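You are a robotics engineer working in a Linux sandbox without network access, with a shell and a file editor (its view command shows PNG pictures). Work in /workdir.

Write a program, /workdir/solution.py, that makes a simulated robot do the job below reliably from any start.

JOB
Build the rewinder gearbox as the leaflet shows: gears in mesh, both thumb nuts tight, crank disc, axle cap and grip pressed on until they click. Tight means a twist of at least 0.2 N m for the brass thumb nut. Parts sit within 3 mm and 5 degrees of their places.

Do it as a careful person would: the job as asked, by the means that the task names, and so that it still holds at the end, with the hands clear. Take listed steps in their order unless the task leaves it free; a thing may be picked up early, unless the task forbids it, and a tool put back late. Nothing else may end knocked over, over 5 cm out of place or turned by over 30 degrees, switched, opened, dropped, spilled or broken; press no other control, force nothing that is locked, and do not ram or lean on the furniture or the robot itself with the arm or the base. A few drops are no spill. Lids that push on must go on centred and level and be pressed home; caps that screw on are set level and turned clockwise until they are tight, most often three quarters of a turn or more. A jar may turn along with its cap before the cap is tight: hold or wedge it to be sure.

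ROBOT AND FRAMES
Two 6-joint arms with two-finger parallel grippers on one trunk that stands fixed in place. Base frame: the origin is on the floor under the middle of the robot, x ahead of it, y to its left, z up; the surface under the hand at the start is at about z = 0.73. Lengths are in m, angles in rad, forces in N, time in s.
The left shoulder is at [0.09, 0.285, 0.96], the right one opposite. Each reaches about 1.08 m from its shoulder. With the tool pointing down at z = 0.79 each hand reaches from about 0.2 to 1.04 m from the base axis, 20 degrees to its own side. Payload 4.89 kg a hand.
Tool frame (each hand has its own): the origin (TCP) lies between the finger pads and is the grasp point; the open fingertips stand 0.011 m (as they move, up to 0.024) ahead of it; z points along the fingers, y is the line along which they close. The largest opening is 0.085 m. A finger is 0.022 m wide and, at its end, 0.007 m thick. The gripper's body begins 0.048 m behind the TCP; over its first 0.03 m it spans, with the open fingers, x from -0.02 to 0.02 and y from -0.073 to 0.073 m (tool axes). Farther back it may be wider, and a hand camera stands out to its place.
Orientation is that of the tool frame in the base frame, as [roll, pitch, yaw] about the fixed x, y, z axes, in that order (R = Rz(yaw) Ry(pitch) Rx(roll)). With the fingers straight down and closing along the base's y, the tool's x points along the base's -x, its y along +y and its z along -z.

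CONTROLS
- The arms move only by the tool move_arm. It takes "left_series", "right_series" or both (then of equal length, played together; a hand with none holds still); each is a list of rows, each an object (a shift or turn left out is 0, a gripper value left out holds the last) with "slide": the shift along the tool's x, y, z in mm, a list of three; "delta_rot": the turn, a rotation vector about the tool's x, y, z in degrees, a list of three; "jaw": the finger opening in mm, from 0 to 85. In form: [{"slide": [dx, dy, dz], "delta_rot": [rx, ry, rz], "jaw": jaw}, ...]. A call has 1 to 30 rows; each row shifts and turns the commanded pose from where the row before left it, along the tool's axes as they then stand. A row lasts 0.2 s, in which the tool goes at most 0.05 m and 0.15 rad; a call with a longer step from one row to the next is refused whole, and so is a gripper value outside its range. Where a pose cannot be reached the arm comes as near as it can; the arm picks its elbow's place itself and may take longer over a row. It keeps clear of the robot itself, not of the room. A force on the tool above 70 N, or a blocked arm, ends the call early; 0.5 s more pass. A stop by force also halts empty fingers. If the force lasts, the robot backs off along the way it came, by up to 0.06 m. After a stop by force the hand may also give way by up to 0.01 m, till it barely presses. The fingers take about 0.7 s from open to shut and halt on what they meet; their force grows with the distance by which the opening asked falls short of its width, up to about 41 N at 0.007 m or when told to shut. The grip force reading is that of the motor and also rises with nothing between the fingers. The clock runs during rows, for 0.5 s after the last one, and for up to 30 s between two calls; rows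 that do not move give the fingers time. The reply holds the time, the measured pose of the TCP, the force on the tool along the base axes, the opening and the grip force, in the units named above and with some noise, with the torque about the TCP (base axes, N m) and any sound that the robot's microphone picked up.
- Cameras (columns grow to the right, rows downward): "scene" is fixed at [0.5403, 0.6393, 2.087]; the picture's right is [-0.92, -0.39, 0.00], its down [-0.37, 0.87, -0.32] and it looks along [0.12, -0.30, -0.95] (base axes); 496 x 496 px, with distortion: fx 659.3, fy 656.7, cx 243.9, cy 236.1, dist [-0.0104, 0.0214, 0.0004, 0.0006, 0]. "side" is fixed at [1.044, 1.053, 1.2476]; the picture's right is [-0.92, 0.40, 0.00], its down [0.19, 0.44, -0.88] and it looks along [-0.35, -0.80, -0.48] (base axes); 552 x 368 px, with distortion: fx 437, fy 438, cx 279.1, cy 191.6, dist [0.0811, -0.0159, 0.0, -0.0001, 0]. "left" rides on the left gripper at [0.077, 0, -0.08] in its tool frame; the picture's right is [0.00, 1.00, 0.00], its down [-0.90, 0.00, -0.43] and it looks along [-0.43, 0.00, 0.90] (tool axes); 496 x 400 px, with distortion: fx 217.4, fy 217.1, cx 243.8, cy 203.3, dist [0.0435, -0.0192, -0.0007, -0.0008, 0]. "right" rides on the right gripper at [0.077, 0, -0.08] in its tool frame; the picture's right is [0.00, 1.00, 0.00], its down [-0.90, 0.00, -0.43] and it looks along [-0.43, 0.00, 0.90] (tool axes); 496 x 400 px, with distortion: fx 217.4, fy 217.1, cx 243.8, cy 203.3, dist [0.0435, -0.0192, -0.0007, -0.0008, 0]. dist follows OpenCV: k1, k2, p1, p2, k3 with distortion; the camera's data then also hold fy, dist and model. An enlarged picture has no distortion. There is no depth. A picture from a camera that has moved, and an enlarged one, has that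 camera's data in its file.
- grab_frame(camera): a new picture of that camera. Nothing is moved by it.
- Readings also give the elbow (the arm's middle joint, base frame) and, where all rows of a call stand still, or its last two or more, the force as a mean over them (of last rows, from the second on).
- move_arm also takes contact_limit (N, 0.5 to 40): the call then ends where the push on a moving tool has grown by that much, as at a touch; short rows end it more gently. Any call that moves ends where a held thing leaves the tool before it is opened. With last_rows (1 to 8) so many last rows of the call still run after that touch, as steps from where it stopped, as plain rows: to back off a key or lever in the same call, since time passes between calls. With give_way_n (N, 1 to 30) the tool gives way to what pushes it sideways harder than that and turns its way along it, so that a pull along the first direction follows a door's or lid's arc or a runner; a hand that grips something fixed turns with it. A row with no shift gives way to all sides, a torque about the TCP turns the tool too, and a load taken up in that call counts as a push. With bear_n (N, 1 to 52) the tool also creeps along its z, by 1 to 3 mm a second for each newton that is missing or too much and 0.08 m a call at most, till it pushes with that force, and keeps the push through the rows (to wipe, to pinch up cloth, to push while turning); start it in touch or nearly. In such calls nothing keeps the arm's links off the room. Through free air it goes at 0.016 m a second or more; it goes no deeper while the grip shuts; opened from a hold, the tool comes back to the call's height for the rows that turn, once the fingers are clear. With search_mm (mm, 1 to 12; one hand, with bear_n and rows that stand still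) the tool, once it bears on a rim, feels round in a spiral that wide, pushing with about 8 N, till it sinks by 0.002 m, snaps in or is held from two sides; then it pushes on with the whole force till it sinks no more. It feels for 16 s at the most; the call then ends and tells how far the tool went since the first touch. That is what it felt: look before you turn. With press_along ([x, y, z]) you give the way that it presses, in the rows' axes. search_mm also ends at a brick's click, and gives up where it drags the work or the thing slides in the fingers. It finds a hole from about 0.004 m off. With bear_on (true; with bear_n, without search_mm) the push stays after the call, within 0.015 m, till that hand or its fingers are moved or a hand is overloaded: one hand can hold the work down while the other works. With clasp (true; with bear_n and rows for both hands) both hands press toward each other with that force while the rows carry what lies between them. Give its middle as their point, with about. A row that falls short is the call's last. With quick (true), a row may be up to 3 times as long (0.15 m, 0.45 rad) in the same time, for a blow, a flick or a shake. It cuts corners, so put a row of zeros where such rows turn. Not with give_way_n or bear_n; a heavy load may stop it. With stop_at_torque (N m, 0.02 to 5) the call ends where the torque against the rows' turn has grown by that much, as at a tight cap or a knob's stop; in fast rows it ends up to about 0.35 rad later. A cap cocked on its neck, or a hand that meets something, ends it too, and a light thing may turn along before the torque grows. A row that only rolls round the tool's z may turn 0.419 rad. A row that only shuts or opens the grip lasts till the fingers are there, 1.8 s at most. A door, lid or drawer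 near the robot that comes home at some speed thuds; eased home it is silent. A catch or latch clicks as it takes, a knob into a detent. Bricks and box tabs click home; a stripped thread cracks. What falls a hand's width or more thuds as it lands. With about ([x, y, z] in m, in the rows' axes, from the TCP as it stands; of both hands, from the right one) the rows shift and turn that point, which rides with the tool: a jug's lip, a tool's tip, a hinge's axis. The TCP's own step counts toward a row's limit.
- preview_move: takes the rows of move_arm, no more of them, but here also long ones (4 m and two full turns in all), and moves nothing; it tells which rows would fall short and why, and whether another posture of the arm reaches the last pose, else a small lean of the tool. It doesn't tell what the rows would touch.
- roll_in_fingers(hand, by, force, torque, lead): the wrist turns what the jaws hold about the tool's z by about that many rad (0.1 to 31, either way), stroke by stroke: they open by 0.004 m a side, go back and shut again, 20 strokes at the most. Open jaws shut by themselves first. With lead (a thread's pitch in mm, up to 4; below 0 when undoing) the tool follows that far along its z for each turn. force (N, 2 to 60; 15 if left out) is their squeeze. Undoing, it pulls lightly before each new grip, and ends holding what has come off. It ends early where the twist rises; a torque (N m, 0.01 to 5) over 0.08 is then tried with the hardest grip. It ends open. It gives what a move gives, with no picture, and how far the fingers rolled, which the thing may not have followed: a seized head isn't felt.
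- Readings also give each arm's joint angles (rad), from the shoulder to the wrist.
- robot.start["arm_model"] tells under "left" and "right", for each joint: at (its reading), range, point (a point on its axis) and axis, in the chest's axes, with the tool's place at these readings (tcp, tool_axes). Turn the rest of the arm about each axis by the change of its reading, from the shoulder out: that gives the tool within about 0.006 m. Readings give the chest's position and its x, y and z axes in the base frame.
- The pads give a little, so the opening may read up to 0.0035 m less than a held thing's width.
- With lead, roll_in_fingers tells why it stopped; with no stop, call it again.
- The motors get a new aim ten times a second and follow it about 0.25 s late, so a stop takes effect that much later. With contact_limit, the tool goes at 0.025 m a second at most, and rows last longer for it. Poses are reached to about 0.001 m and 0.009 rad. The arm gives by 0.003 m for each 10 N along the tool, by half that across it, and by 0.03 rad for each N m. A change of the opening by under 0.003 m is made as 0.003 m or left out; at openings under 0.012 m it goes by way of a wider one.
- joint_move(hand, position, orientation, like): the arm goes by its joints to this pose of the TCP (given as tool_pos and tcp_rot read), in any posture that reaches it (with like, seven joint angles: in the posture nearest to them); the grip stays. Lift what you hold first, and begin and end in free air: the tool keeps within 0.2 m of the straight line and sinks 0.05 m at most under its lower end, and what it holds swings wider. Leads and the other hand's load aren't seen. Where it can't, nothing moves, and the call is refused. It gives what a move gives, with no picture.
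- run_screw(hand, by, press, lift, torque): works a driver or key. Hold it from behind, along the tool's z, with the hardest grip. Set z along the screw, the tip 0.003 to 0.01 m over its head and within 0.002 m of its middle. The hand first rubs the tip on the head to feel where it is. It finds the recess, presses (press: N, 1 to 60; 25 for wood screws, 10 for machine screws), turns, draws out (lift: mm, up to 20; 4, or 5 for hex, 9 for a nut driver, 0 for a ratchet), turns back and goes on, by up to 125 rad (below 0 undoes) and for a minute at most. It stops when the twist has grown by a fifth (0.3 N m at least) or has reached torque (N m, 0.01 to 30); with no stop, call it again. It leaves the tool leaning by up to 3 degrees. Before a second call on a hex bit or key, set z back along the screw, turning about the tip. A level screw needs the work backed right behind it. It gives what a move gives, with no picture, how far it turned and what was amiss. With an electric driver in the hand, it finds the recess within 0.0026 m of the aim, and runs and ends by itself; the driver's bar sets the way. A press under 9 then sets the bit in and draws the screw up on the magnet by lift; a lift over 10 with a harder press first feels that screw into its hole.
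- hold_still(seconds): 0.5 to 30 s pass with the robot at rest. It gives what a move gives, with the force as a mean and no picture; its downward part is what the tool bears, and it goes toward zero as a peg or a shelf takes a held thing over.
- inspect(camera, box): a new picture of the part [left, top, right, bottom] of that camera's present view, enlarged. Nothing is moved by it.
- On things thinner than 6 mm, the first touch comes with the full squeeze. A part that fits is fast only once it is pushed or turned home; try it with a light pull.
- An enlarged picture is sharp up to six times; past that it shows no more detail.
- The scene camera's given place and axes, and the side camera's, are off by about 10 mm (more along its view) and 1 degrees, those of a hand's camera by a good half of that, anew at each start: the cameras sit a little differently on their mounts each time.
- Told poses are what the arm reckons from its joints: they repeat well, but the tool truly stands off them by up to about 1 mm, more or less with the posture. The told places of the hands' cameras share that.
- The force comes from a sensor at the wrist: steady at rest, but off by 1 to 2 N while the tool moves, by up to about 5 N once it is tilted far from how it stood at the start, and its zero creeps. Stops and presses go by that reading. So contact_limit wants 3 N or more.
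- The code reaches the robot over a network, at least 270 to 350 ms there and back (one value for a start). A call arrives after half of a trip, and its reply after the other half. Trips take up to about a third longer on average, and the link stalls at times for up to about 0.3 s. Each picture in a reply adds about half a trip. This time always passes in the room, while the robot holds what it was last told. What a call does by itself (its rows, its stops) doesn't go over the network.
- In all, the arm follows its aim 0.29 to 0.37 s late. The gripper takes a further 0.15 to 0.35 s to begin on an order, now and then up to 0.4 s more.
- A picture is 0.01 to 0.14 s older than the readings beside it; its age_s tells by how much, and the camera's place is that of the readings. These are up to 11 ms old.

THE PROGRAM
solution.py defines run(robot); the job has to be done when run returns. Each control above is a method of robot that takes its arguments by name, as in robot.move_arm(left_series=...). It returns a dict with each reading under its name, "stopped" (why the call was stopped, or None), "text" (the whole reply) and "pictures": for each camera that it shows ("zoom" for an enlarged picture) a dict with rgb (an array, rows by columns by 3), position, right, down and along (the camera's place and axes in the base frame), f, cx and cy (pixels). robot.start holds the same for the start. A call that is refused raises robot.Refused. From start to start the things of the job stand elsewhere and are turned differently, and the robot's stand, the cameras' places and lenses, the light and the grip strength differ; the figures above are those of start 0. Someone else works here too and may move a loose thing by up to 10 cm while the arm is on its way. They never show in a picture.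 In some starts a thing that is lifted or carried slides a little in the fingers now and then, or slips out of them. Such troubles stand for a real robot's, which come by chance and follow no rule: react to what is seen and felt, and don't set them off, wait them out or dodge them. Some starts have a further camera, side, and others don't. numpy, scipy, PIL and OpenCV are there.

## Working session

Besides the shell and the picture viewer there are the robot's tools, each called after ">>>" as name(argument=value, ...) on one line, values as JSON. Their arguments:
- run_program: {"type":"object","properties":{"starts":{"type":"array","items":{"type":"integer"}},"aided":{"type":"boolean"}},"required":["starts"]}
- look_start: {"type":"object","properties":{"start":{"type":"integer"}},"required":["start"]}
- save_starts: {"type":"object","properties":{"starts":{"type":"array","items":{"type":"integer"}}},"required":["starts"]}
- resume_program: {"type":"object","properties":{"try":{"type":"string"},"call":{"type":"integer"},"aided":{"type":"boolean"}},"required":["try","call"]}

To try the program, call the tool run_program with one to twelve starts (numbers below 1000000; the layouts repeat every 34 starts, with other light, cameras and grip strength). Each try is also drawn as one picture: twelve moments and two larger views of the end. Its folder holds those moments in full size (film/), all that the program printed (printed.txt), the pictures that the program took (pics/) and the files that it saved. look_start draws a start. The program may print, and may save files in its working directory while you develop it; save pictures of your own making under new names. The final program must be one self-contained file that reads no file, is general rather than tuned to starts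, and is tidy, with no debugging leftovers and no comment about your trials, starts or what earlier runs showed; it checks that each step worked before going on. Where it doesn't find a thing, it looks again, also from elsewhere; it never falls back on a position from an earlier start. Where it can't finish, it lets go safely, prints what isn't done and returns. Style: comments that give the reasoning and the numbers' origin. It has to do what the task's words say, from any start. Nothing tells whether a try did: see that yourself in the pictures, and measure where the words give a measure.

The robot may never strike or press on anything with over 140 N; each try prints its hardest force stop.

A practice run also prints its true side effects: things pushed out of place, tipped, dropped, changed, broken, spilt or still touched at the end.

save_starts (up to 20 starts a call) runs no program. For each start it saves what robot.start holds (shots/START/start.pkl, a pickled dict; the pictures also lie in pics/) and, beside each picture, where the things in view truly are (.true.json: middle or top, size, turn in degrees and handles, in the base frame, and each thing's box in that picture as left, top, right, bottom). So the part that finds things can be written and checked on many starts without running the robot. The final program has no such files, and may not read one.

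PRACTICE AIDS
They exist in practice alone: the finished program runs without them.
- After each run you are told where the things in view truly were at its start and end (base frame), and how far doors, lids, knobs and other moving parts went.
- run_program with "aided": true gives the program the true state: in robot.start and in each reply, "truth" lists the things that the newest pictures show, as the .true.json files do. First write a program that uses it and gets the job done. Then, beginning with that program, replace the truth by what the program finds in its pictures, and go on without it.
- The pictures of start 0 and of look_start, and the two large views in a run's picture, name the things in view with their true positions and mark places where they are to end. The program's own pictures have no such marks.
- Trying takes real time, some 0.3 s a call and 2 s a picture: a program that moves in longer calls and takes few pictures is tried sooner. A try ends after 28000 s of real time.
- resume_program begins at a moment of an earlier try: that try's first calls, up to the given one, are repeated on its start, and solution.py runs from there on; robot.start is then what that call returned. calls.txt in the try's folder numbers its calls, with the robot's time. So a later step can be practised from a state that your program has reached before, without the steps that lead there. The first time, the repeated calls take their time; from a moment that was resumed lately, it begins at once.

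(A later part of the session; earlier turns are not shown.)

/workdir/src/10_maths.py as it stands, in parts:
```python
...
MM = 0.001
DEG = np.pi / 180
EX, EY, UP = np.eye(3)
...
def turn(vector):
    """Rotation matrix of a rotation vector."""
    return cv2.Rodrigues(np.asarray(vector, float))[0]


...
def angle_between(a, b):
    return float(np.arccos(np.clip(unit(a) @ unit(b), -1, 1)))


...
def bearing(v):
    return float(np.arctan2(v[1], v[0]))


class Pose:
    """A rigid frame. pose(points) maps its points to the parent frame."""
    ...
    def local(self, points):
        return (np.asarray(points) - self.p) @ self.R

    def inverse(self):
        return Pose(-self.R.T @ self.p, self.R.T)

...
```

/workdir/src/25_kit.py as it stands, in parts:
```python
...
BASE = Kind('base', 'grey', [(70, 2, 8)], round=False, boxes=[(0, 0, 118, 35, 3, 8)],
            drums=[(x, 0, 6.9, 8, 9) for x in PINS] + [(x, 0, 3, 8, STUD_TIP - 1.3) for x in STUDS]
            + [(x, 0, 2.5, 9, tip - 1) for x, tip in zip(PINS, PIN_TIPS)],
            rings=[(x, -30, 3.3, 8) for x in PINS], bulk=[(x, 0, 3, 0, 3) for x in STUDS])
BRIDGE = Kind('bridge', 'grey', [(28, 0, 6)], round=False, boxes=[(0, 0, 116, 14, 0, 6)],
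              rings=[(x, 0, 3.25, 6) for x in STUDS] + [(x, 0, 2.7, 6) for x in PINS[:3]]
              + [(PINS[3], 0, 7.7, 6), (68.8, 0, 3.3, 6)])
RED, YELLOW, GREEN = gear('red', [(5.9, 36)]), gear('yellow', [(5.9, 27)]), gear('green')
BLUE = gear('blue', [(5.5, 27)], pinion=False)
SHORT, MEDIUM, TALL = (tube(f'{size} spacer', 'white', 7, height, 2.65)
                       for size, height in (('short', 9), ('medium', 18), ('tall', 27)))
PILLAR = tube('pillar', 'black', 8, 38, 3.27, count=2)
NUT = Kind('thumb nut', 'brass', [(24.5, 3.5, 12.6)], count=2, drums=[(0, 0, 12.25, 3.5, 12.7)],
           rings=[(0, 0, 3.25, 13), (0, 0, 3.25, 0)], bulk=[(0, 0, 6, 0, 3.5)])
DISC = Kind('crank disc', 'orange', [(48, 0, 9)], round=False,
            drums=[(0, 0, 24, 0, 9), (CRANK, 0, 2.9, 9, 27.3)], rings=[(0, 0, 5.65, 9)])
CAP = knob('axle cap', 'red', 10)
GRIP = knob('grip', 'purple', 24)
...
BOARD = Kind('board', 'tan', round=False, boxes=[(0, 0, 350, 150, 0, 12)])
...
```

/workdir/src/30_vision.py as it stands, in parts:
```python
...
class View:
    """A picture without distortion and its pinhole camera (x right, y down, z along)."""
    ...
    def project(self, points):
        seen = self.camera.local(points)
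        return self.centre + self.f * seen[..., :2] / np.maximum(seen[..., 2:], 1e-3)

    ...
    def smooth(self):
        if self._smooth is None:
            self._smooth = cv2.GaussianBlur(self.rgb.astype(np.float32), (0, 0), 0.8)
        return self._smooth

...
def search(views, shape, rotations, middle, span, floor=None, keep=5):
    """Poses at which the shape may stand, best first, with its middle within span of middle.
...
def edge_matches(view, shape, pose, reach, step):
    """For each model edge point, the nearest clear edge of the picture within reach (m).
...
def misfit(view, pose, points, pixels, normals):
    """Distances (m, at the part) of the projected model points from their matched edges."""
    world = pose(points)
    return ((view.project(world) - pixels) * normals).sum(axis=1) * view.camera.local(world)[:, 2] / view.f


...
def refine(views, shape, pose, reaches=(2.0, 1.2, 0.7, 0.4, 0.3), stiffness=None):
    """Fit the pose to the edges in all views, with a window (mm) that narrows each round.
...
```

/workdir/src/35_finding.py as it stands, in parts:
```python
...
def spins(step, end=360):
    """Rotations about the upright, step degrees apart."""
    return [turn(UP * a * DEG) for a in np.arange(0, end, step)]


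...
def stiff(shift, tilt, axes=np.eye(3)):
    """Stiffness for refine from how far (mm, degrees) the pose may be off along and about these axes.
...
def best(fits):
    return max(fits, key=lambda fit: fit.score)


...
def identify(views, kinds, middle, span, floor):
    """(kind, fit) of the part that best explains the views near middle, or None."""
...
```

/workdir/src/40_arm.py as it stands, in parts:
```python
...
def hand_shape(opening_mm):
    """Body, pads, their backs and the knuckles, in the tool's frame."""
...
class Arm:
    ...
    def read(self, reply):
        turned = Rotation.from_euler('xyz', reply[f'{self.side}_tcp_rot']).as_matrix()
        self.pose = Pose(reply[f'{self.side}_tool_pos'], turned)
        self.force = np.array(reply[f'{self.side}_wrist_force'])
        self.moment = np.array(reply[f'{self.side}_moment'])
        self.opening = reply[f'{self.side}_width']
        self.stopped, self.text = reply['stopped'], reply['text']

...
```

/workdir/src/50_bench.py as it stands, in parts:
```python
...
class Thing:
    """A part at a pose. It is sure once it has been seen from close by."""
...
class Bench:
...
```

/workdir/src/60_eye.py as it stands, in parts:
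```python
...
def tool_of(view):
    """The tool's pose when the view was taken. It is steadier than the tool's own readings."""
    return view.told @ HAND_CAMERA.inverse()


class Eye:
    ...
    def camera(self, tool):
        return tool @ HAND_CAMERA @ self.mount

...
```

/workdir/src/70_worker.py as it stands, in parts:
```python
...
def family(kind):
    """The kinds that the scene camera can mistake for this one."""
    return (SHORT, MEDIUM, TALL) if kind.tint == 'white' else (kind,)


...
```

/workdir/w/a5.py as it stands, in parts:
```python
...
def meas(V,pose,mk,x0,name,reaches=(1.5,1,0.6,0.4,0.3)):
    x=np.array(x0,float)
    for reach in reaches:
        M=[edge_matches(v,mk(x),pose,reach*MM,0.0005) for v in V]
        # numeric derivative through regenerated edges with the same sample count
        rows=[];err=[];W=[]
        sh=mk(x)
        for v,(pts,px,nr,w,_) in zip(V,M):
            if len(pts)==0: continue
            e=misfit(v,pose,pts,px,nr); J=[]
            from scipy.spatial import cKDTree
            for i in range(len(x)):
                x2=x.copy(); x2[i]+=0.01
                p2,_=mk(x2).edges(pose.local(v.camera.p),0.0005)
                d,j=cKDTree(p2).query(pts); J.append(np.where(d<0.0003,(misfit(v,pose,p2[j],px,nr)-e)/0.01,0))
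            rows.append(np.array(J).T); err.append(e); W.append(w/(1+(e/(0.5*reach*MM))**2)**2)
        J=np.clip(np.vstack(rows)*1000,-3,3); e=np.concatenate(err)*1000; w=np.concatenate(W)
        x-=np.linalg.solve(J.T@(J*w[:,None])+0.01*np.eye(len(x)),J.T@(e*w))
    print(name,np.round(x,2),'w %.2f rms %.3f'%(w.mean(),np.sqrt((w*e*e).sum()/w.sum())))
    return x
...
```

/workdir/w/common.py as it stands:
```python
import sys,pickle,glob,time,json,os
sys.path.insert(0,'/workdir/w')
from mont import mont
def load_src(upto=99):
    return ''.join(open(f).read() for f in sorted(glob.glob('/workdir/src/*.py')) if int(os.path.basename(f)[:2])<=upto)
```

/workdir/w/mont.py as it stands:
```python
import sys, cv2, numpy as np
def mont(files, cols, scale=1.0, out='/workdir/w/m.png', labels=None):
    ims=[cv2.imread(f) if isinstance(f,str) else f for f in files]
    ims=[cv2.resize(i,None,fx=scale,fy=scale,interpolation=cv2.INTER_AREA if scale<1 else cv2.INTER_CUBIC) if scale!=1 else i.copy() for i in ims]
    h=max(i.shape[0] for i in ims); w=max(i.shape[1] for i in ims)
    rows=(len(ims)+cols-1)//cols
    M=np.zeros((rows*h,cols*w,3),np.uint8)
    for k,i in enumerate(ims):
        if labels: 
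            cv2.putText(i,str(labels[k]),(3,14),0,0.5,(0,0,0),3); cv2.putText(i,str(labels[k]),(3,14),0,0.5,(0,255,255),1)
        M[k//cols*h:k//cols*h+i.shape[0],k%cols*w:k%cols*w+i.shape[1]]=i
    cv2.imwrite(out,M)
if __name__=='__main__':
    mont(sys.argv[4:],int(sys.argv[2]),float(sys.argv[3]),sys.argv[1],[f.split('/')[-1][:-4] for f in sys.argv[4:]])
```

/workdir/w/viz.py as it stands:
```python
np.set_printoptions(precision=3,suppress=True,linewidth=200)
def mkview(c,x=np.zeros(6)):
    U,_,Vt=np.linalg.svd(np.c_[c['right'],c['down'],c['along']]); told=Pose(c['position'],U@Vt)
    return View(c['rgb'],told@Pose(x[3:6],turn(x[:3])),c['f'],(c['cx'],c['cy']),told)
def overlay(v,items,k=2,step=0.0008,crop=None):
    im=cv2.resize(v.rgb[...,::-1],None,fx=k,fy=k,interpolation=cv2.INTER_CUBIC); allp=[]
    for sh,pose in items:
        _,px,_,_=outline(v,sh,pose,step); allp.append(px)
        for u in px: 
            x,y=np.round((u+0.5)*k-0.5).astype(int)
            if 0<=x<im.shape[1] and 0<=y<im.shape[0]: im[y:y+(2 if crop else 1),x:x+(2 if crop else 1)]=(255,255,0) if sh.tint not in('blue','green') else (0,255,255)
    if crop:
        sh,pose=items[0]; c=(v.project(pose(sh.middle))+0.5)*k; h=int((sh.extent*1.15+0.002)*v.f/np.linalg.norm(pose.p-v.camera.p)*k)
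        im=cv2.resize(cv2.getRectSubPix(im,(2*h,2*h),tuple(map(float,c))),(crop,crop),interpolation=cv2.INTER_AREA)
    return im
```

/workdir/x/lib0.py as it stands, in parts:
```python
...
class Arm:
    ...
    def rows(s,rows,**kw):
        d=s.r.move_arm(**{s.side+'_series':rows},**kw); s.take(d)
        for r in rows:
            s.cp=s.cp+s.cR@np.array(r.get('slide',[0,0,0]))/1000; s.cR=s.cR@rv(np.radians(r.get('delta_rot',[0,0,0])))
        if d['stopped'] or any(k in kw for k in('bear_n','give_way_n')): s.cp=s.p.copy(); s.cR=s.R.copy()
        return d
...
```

```bash
cd /workdir && cat > w/d1.py <<'E'
from common import *
exec(load_src(70)); exec(open('w/viz.py').read())
KI=[BASE,RED,SHORT,YELLOW,MEDIUM,GREEN,TALL,BLUE,PILLAR,PILLAR,BRIDGE,NUT,NUT,DISC,CAP,GRIP]; BY={k.name:k for k in KI}
def load(run,s):
    log,board,base,mount=pickle.load(open(f'runs/{run}_start{s}/log.pkl','rb')); T=json.load(open(f'shots/{s%34}/pics/000_scene.true.json'))['things']
    b=Bench(Pose(*board),Pose(*base)); out=[]
    for name,pose,vs in log:
        th=Thing(BY[name],Pose(*pose)); views=[]
        for rgb,cam,f,c,told in vs:
            v=View(rgb,Pose(*cam),f,c,Pose(*told)); v.screens=[(hand_shape(85),tool_of(v)),(BOARD,b.board.pose),(BASE,b.base.pose)]; views.append(v)
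        out.append((th,views))
    return b,T,out
if __name__=='__main__':
  for a in sys.argv[1:]:
    run,s=a.split(':'); s=int(s); b,T,L=load(run,s); ims=[]; o=[]
    for th,views in L:
        if th.kind is BRIDGE: continue
        t0=time.time(); k,f=identify(views,family(th.kind),th.middle,20*MM,(b.table-0.004,b.top+0.004))
        d=[np.linalg.norm(f.pose(k.middle)-t['centre']) for t in T]; j=int(np.argmin(d)); tl=angle_between(f.pose.axis,UP)/DEG
        tt=T[j]['tilt']; tt=min(tt,180-tt) if k.reversible else tt
        bad=KI[j] is not k or abs(tl-tt)>3 or (d[j]>0.002 and tt<3)
        o.append('%s%s %.2f/%.2f z%.1f %.0fs%s'%('!!' if bad else '',k.name[:4],f.share,f.colour,f.pose(k.corners)[:,2].min()*1e3-730,time.time()-t0,' d%.1f t%.0f/%d'%(d[j]*1e3,tl,tt) if bad or tt>2 else ''))
        ims+=[overlay(v,[(k,f.pose)],2,crop=200) for v in views]
    print(s,' | '.join(o),flush=True); mont(ims,8,1,f'w/id{s}.png')
E
(python3 w/d1.py 009:1 009:3 009:4 > w/o1.txt 2>&1 &) ; python3 w/d1.py 009:21 009:22 009:28 > w/o2.txt 2>&1; sleep 8; cat w/o1.txt w/o2.txt
```

```text
1 shor 0.62/0.40 z10.8 5s | thum 0.63/0.91 z-0.9 3s | medi 0.58/0.38 z-1.5 5s | blue 0.43/0.93 z-1.1 3s | tall 0.46/0.35 z11.0 5s | red  0.40/0.92 z10.5 3s | !!gree 0.37/0.89 z2.2 3s d9.4 t180/0 | yell 0.41/0.92 z10.9 3s | grip 0.71/0.90 z10.9 2s d1.6 t90/90 | cran 0.61/0.98 z11.5 5s | axle 0.65/0.90 z12.2 3s | thum 0.49/0.93 z11.5 3s | !!pill 0.44/0.80 z10.0 1s d2.4 t0/0 | pill 0.61/0.85 z-0.5 1s
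3 thum 0.76/0.96 z12.1 3s | grip 0.45/0.91 z11.5 3s d1.4 t93/90 | !!cran 0.54/0.98 z11.0 6s d2.1 t0/0 | thum 0.57/0.96 z10.7 3s | yell 0.57/0.95 z11.6 3s | !!pill 0.58/0.83 z10.0 1s d2.3 t4/0 | tall 0.42/0.49 z10.4 6s | shor 0.52/0.53 z-0.9 5s | medi 0.53/0.41 z-0.7 5s | blue 0.37/0.92 z0.3 3s d1.8 t20/20 | !!gree 0.42/0.88 z3.2 3s d9.3 t180/0 | red  0.39/0.95 z2.1 3s d0.7 t18/20 | pill 0.38/0.93 z-0.5 1s | axle 0.48/0.95 z-0.9 3s d0.7 t91/90
4 thum 0.78/0.96 z12.7 3s | cran 0.67/0.99 z12.5 5s | thum 0.77/0.97 z12.4 3s | pill 0.76/0.93 z11.9 1s | pill 0.58/0.92 z12.3 1s | yell 0.60/0.94 z12.0 3s | blue 0.63/0.91 z12.3 3s | shor 0.84/0.75 z11.6 5s | tall 0.77/0.67 z-0.2 5s | medi 0.78/0.85 z0.3 5s d0.9 t89/90 | gree 0.57/0.93 z0.3 3s | red  0.59/0.80 z12.2 3s | axle 0.83/0.86 z1.1 3s | !!grip 0.70/0.88 z-1.9 2s d1.0 t94/90
21 thum 0.73/0.93 z-0.4 3s | cran 0.70/0.97 z11.5 5s | thum 0.66/0.96 z12.1 3s | grip 0.68/0.79 z11.6 2s d2.6 t88/90 | axle 0.75/0.86 z12.5 3s | yell 0.55/0.94 z11.4 3s | blue 0.58/0.91 z11.3 3s | medi 0.61/0.39 z11.4 5s | tall 0.80/0.36 z-0.7 5s | shor 0.80/0.40 z-0.4 5s d0.5 t89/90 | red  0.57/0.95 z1.3 3s d0.3 t25/25 | gree 0.49/0.90 z10.9 3s | pill 0.78/0.88 z11.0 1s | pill 0.67/0.78 z11.3 1s
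22 thum 0.70/0.84 z0.5 3s | cran 0.70/0.98 z12.6 6s | grip 0.48/0.86 z12.9 2s d2.0 t91/90 | axle 0.79/0.93 z1.6 3s | thum 0.74/0.84 z0.4 3s d1.5 t55/55 | pill 0.69/0.93 z12.4 1s | pill 0.78/0.91 z12.3 1s | tall 0.74/0.27 z11.6 5s | medi 0.82/0.48 z12.2 6s | blue 0.59/0.92 z0.5 3s | shor 0.71/0.52 z0.0 5s | gree 0.57/0.86 z12.4 3s | red  0.54/0.94 z0.3 3s | yell 0.47/0.91 z12.1 3s
28 grip 0.68/0.86 z11.8 3s d0.6 t89/90 | cran 0.76/0.98 z12.1 6s | axle 0.72/0.89 z12.9 3s | thum 0.70/0.87 z12.1 3s | shor 0.86/0.62 z-0.5 5s | tall 0.79/0.52 z0.1 5s | medi 0.77/0.63 z11.6 5s | blue 0.53/0.94 z11.7 3s | yell 0.51/0.95 z11.5 3s | gree 0.50/0.93 z1.8 3s d0.9 t27/28 | pill 0.79/0.87 z11.3 1s | thum 0.70/0.88 z-0.7 3s d1.5 t180/180 | !!pill 0.23/0.49 z2.8 1s d187.7 t82/0
```

View /workdir/w/id1.png

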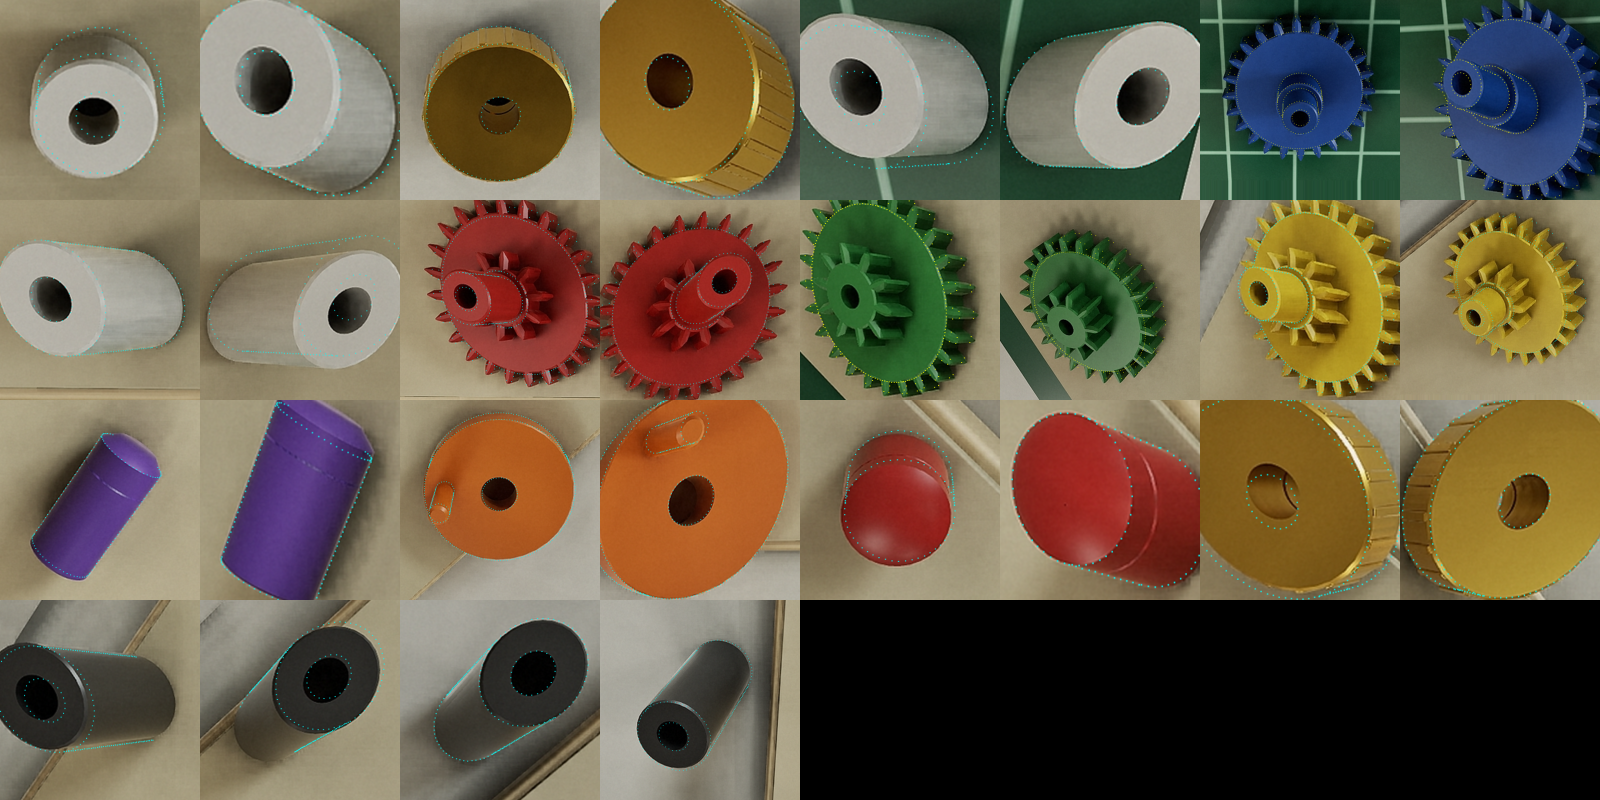

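```bash
cd /workdir && cat > w/d2.py <<'E'
from d1 import *
for a in sys.argv[1:]:
    run,s=a.split(':'); s=int(s); b,T,L=load(run,s); rows=[]
    for th,views in L:
        d=[np.linalg.norm(th.middle-t['centre']) for t in T]; j=int(np.argmin(d)); k=KI[j]
        if k is BRIDGE or T[j]['tilt']>1 or d[j]>0.02: continue
        z=0.742 if T[j]['centre'][2]-k.height/2>0.736 else 0.73; ps=[]
        for v in views:
            c=np.r_[T[j]['centre'][:2],z]
            W=spins(20) if k is DISC else [np.eye(3)]
            p=search([v],k,W,c+k.middle,4*MM,(z-0.001,z+0.001),keep=1)[0]; p=Pose((*p.p[:2],z),p.R)
            f=best(refine([v],k,p@Pose(R=turn(UP*a*DEG)),stiffness=stiff((9,9,9),(0.01,0.01,19))) for a in((0,5,10) if k.teeth else (0,)))
            rows.append((k,j,v,f,c))
    M=[(k,j,v,edge_matches(v,k,f.pose,0.4*MM,1.2*MM),f,c) for k,j,v,f,c in rows]
    print(s,'shares',np.round([r[3].share for r in rows],2)[:12])
    js=sorted({m[1] for m in M}); P0={m[1]:m[4].pose for m in M}; m0=M[0][2].told.inverse()@M[0][2].camera; f0={id(m[2]):m[2].f for m in M}
    for free in (0,6,7):
        def err(x):
            y=np.r_[x[:free],np.zeros(7-free)]; mount=m0@Pose(y[:3],turn(y[3:6])); o=[]
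            for k,j,v,(pts,px,n,w,_),f,c in M:
                v.camera=v.told@mount; v.f=f0[id(v)]*(1+y[6]); i=7+3*js.index(j)
                o.append(misfit(v,Pose(P0[j].p+x[i:i+3],f.pose.R),pts,px,n)*w/np.sqrt(len(w)/100))
            return np.concatenate(o)/MM
        r=least_squares(err,np.zeros(7+3*len(js)),x_scale=0.01,loss='soft_l1',f_scale=0.2,max_nfev=15)
        E=np.array([P0[j].p+r.x[7+3*i:10+3*i]-[m[5] for m in M if m[1]==j][0] for i,j in enumerate(js)])*1e3
        print('  free',free,'rms %.3f'%np.sqrt(np.mean(r.fun**2)),r.x[:3]*1e3,r.x[3:6]/DEG,'f %.4f'%r.x[6],'err',E.mean(0),E.std(0))
E
(python3 w/d2.py 009:1 009:3 009:4 > w/o1.txt 2>&1 &) ; python3 w/d2.py 009:21 009:22 009:28 > w/o2.txt 2>&1; sleep 3; cat w/o1.txt w/o2.txt
```

```text
1 shares [0.89 0.86 0.81 0.8  0.9  0.9  0.69 0.64 0.8  0.86 0.65 0.67]
  free 0 rms 0.286 [-2.636  1.79  -7.055] [ 1.09  -0.033  0.289] f 0.0246 err [-0.41  -0.599 -0.955] [0.42  0.287 0.465]
  free 6 rms 0.118 [-1.244 -0.145 -0.687] [-0.062  0.201 -0.451] f 0.0008 err [ 0.499 -0.242 -0.42 ] [0.354 0.385 0.438]
  free 7 rms 0.118 [-1.245 -0.141 -0.764] [-0.06   0.201 -0.451] f 0.0006 err [ 0.501 -0.243 -0.422] [0.351 0.386 0.436]
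3 shares [0.79 0.8  0.68 0.82 0.8  0.76 0.65 0.56 0.9  0.82 0.79 0.83]
  free 0 rms 0.280 [15.269  3.705 12.499] [-0.348  0.234 -0.116] f -0.0056 err [ 0.49  -0.584 -0.83 ] [0.245 0.317 0.506]
  free 6 rms 0.135 [ 0.327  0.573 -0.342] [-0.088 -0.12   0.425] f -0.0131 err [-0.113 -0.361 -0.143] [0.247 0.241 0.384]
  free 7 rms 0.135 [ 0.334  0.643 -0.884] [-0.057 -0.121  0.424] f 0.0043 err [-0.115 -0.368 -0.139] [0.245 0.239 0.378]
4 shares [0.81 0.79 0.83 0.78 0.8  0.77 0.85 0.9  0.78 0.85 0.64 0.64]
  free 0 rms 0.129 [13.622 -5.563 -5.257] [-0.404 -0.513 -0.708] f -0.0141 err [ 0.263 -0.172  0.211] [0.305 0.343 0.364]
  free 6 rms 0.110 [ 0.724 -0.024  0.02 ] [-0.096 -0.128  0.112] f 0.0253 err [-0.195 -0.197  0.286] [0.281 0.407 0.444]
  free 7 rms 0.110 [ 0.72  -0.003 -0.478] [-0.089 -0.123  0.114] f 0.0038 err [-0.198 -0.201  0.293] [0.278 0.41  0.441]
21 shares [0.83 0.78 0.77 0.81 0.81 0.77 0.84 0.82 0.63 0.6  0.65 0.64]
  free 0 rms 0.152 [ 10.946   5.371 -14.02 ] [-0.144 -0.227  0.006] f 0.0116 err [-0.066 -0.153 -0.643] [0.372 0.295 0.462]
  free 6 rms 0.116 [-0.107  1.167 -0.042] [ 0.174 -0.021  0.069] f -0.0029 err [-0.258  0.351  0.076] [0.31  0.271 0.457]
  free 7 rms 0.115 [-0.093  1.095 -0.498] [ 0.195 -0.027  0.064] f 0.0057 err [-0.249  0.355 -0.193] [0.309 0.275 0.443]
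22 shares [0.83 0.86 0.72 0.69 0.83 0.86 0.88 0.88 0.88 0.84 0.82 0.8 ]
  free 0 rms 0.145 [ 7.059  4.45  -7.108] [ 0.127 -0.726 -0.312] f 0.0131 err [-0.207 -0.812  0.326] [0.317 0.384 0.439]
  free 6 rms 0.114 [-0.33  -0.144  0.829] [ 0.057 -0.106 -0.231] f -0.0167 err [ 0.32  -0.265 -0.435] [0.283 0.37  0.385]
  free 7 rms 0.114 [-0.326 -0.096  0.369] [ 0.074 -0.104 -0.229] f 0.0036 err [ 0.31  -0.269 -0.422] [0.283 0.372 0.378]
28 shares [0.64 0.74 0.86 0.75 0.8  0.69 0.91 0.87 0.89 0.82 0.75 0.8 ]
  free 0 rms 0.132 [-0.33  -0.283 -1.562] [0.111 0.101 0.371] f 0.0033 err [-0.111 -0.017 -0.198] [0.22  0.276 0.479]
  free 6 rms 0.119 [ 0.198 -0.298  2.112] [ 0.16  -0.107 -0.021] f 0.0148 err [ 0.004  0.107 -1.851] [0.209 0.285 0.633]
  free 7 rms 0.119 [ 0.202 -0.276  1.685] [ 0.174 -0.108 -0.022] f 0.0034 err [ 0.005  0.107 -1.869] [0.21  0.285 0.637]
```

```bash
cd /workdir && cat > w/d3.py <<'E'
from d1 import *
ims=[]
for s in (1,3,4,21,22,28):
    b,T,L=load('009',s)
    for th,views in L:
        if th.kind is GRIP or (th.kind is CAP and s in(3,4)):
            k,f=identify(views,[th.kind],th.middle,20*MM,(b.table-0.004,b.top+0.004))
            t=T[KI.index(k)]; print(s,k.name,f.pose.local(t['centre'])*1e3,round(bearing(f.pose.axis)/DEG),t['yaw'],t['size'] if 'size' in t else t.keys())
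            ims+=[overlay(v,[(k,f.pose)],3,crop=300) for v in views]
mont(ims,6,0.85,'w/m.png')
E
python3 w/d3.py
```

```text
1 grip [ 0.845  0.333 12.205] -124 52.0 [0.013, 0.013, 0.027]
3 grip [-1.061  0.5   12.716] 80 -10.0 [0.013, 0.013, 0.027]
3 axle cap [-0.32   0.607  6.199] 21 -69.0 [0.013, 0.013, 0.013]
4 axle cap [-0.14   0.051  5.923] 114 9.0 [0.013, 0.013, 0.013]
4 grip [ 0.651 -0.339 14.112] 149 -31.0 [0.013, 0.013, 0.027]
21 grip [ 0.757 -0.045 11.04 ] -40 49.0 [0.013, 0.013, 0.027]
22 grip [-0.479  1.875 13.759] 138 -30.0 [0.013, 0.013, 0.027]
28 grip [-0.536  0.319 13.332] 129 39.0 [0.013, 0.013, 0.027]
```

View /workdir/w/m.png

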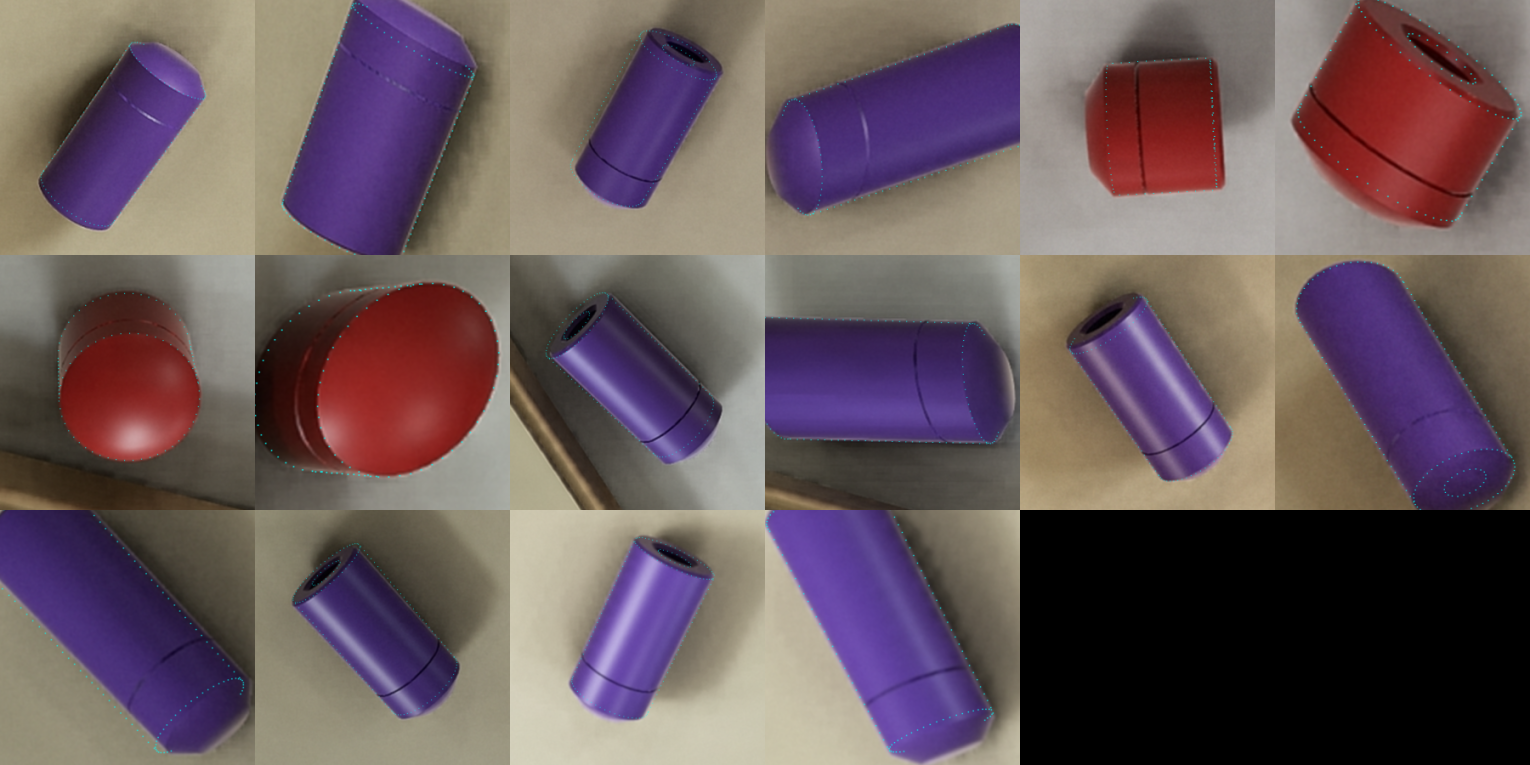

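```bash
cd /workdir && cat > w/d4.py <<'E'
from d1 import *
for s,kk in((28,GRIP),(4,GRIP),(4,CAP),(28,CAP),(22,CAP),(21,CAP)):
    b,T,L=load('009',s)
    for th,views in L:
        if th.kind is kk:
            k,f=identify(views,[th.kind],th.middle,20*MM,(b.table-0.004,b.top+0.004))
            for v in views:
                p=refine([v],k,f.pose,(1,.5,.3),stiff((1,1,1),(2,2,2))).pose; e=p.local(v.camera.p); a=bearing(e)+np.linspace(-0.9,0.9,30); zs=np.arange(1,k.height/MM-4,0.1)
                pts=np.stack([np.c_[6.5*np.cos(a),6.5*np.sin(a),0*a+z] for z in zs])*MM
                g=cv2.remap(v.smooth(),v.project(p(pts)).astype(np.float32),None,cv2.INTER_LINEAR).mean(axis=(1,2)); g=g-cv2.GaussianBlur(g[:,None],(1,0),sigmaX=0.1,sigmaY=6)[:,0] if 0 else g-np.convolve(np.pad(g,6,'edge'),np.ones(13)/13,'valid')
                print(s,k.name,'seam %.1f %.1f'%(zs[np.abs(g).argmax()],g[np.abs(g).argmax()]),end=' | ')
print()
E
python3 w/d4.py
```

```text
28 grip seam 19.4 -22.0 | 28 grip seam 19.6 -12.3 | 4 grip seam 20.2 -21.6 | 4 grip seam 18.9 -10.6 | 4 axle cap seam 6.8 -1.4 | 4 axle cap seam 6.8 5.8 | 28 axle cap seam 7.0 -0.4 | 28 axle cap seam 6.8 9.9 | 22 axle cap seam 6.9 2.7 | 22 axle cap seam 6.9 -1.2 | 21 axle cap seam 6.9 4.7 | 21 axle cap seam 6.9 2.3 | 
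```

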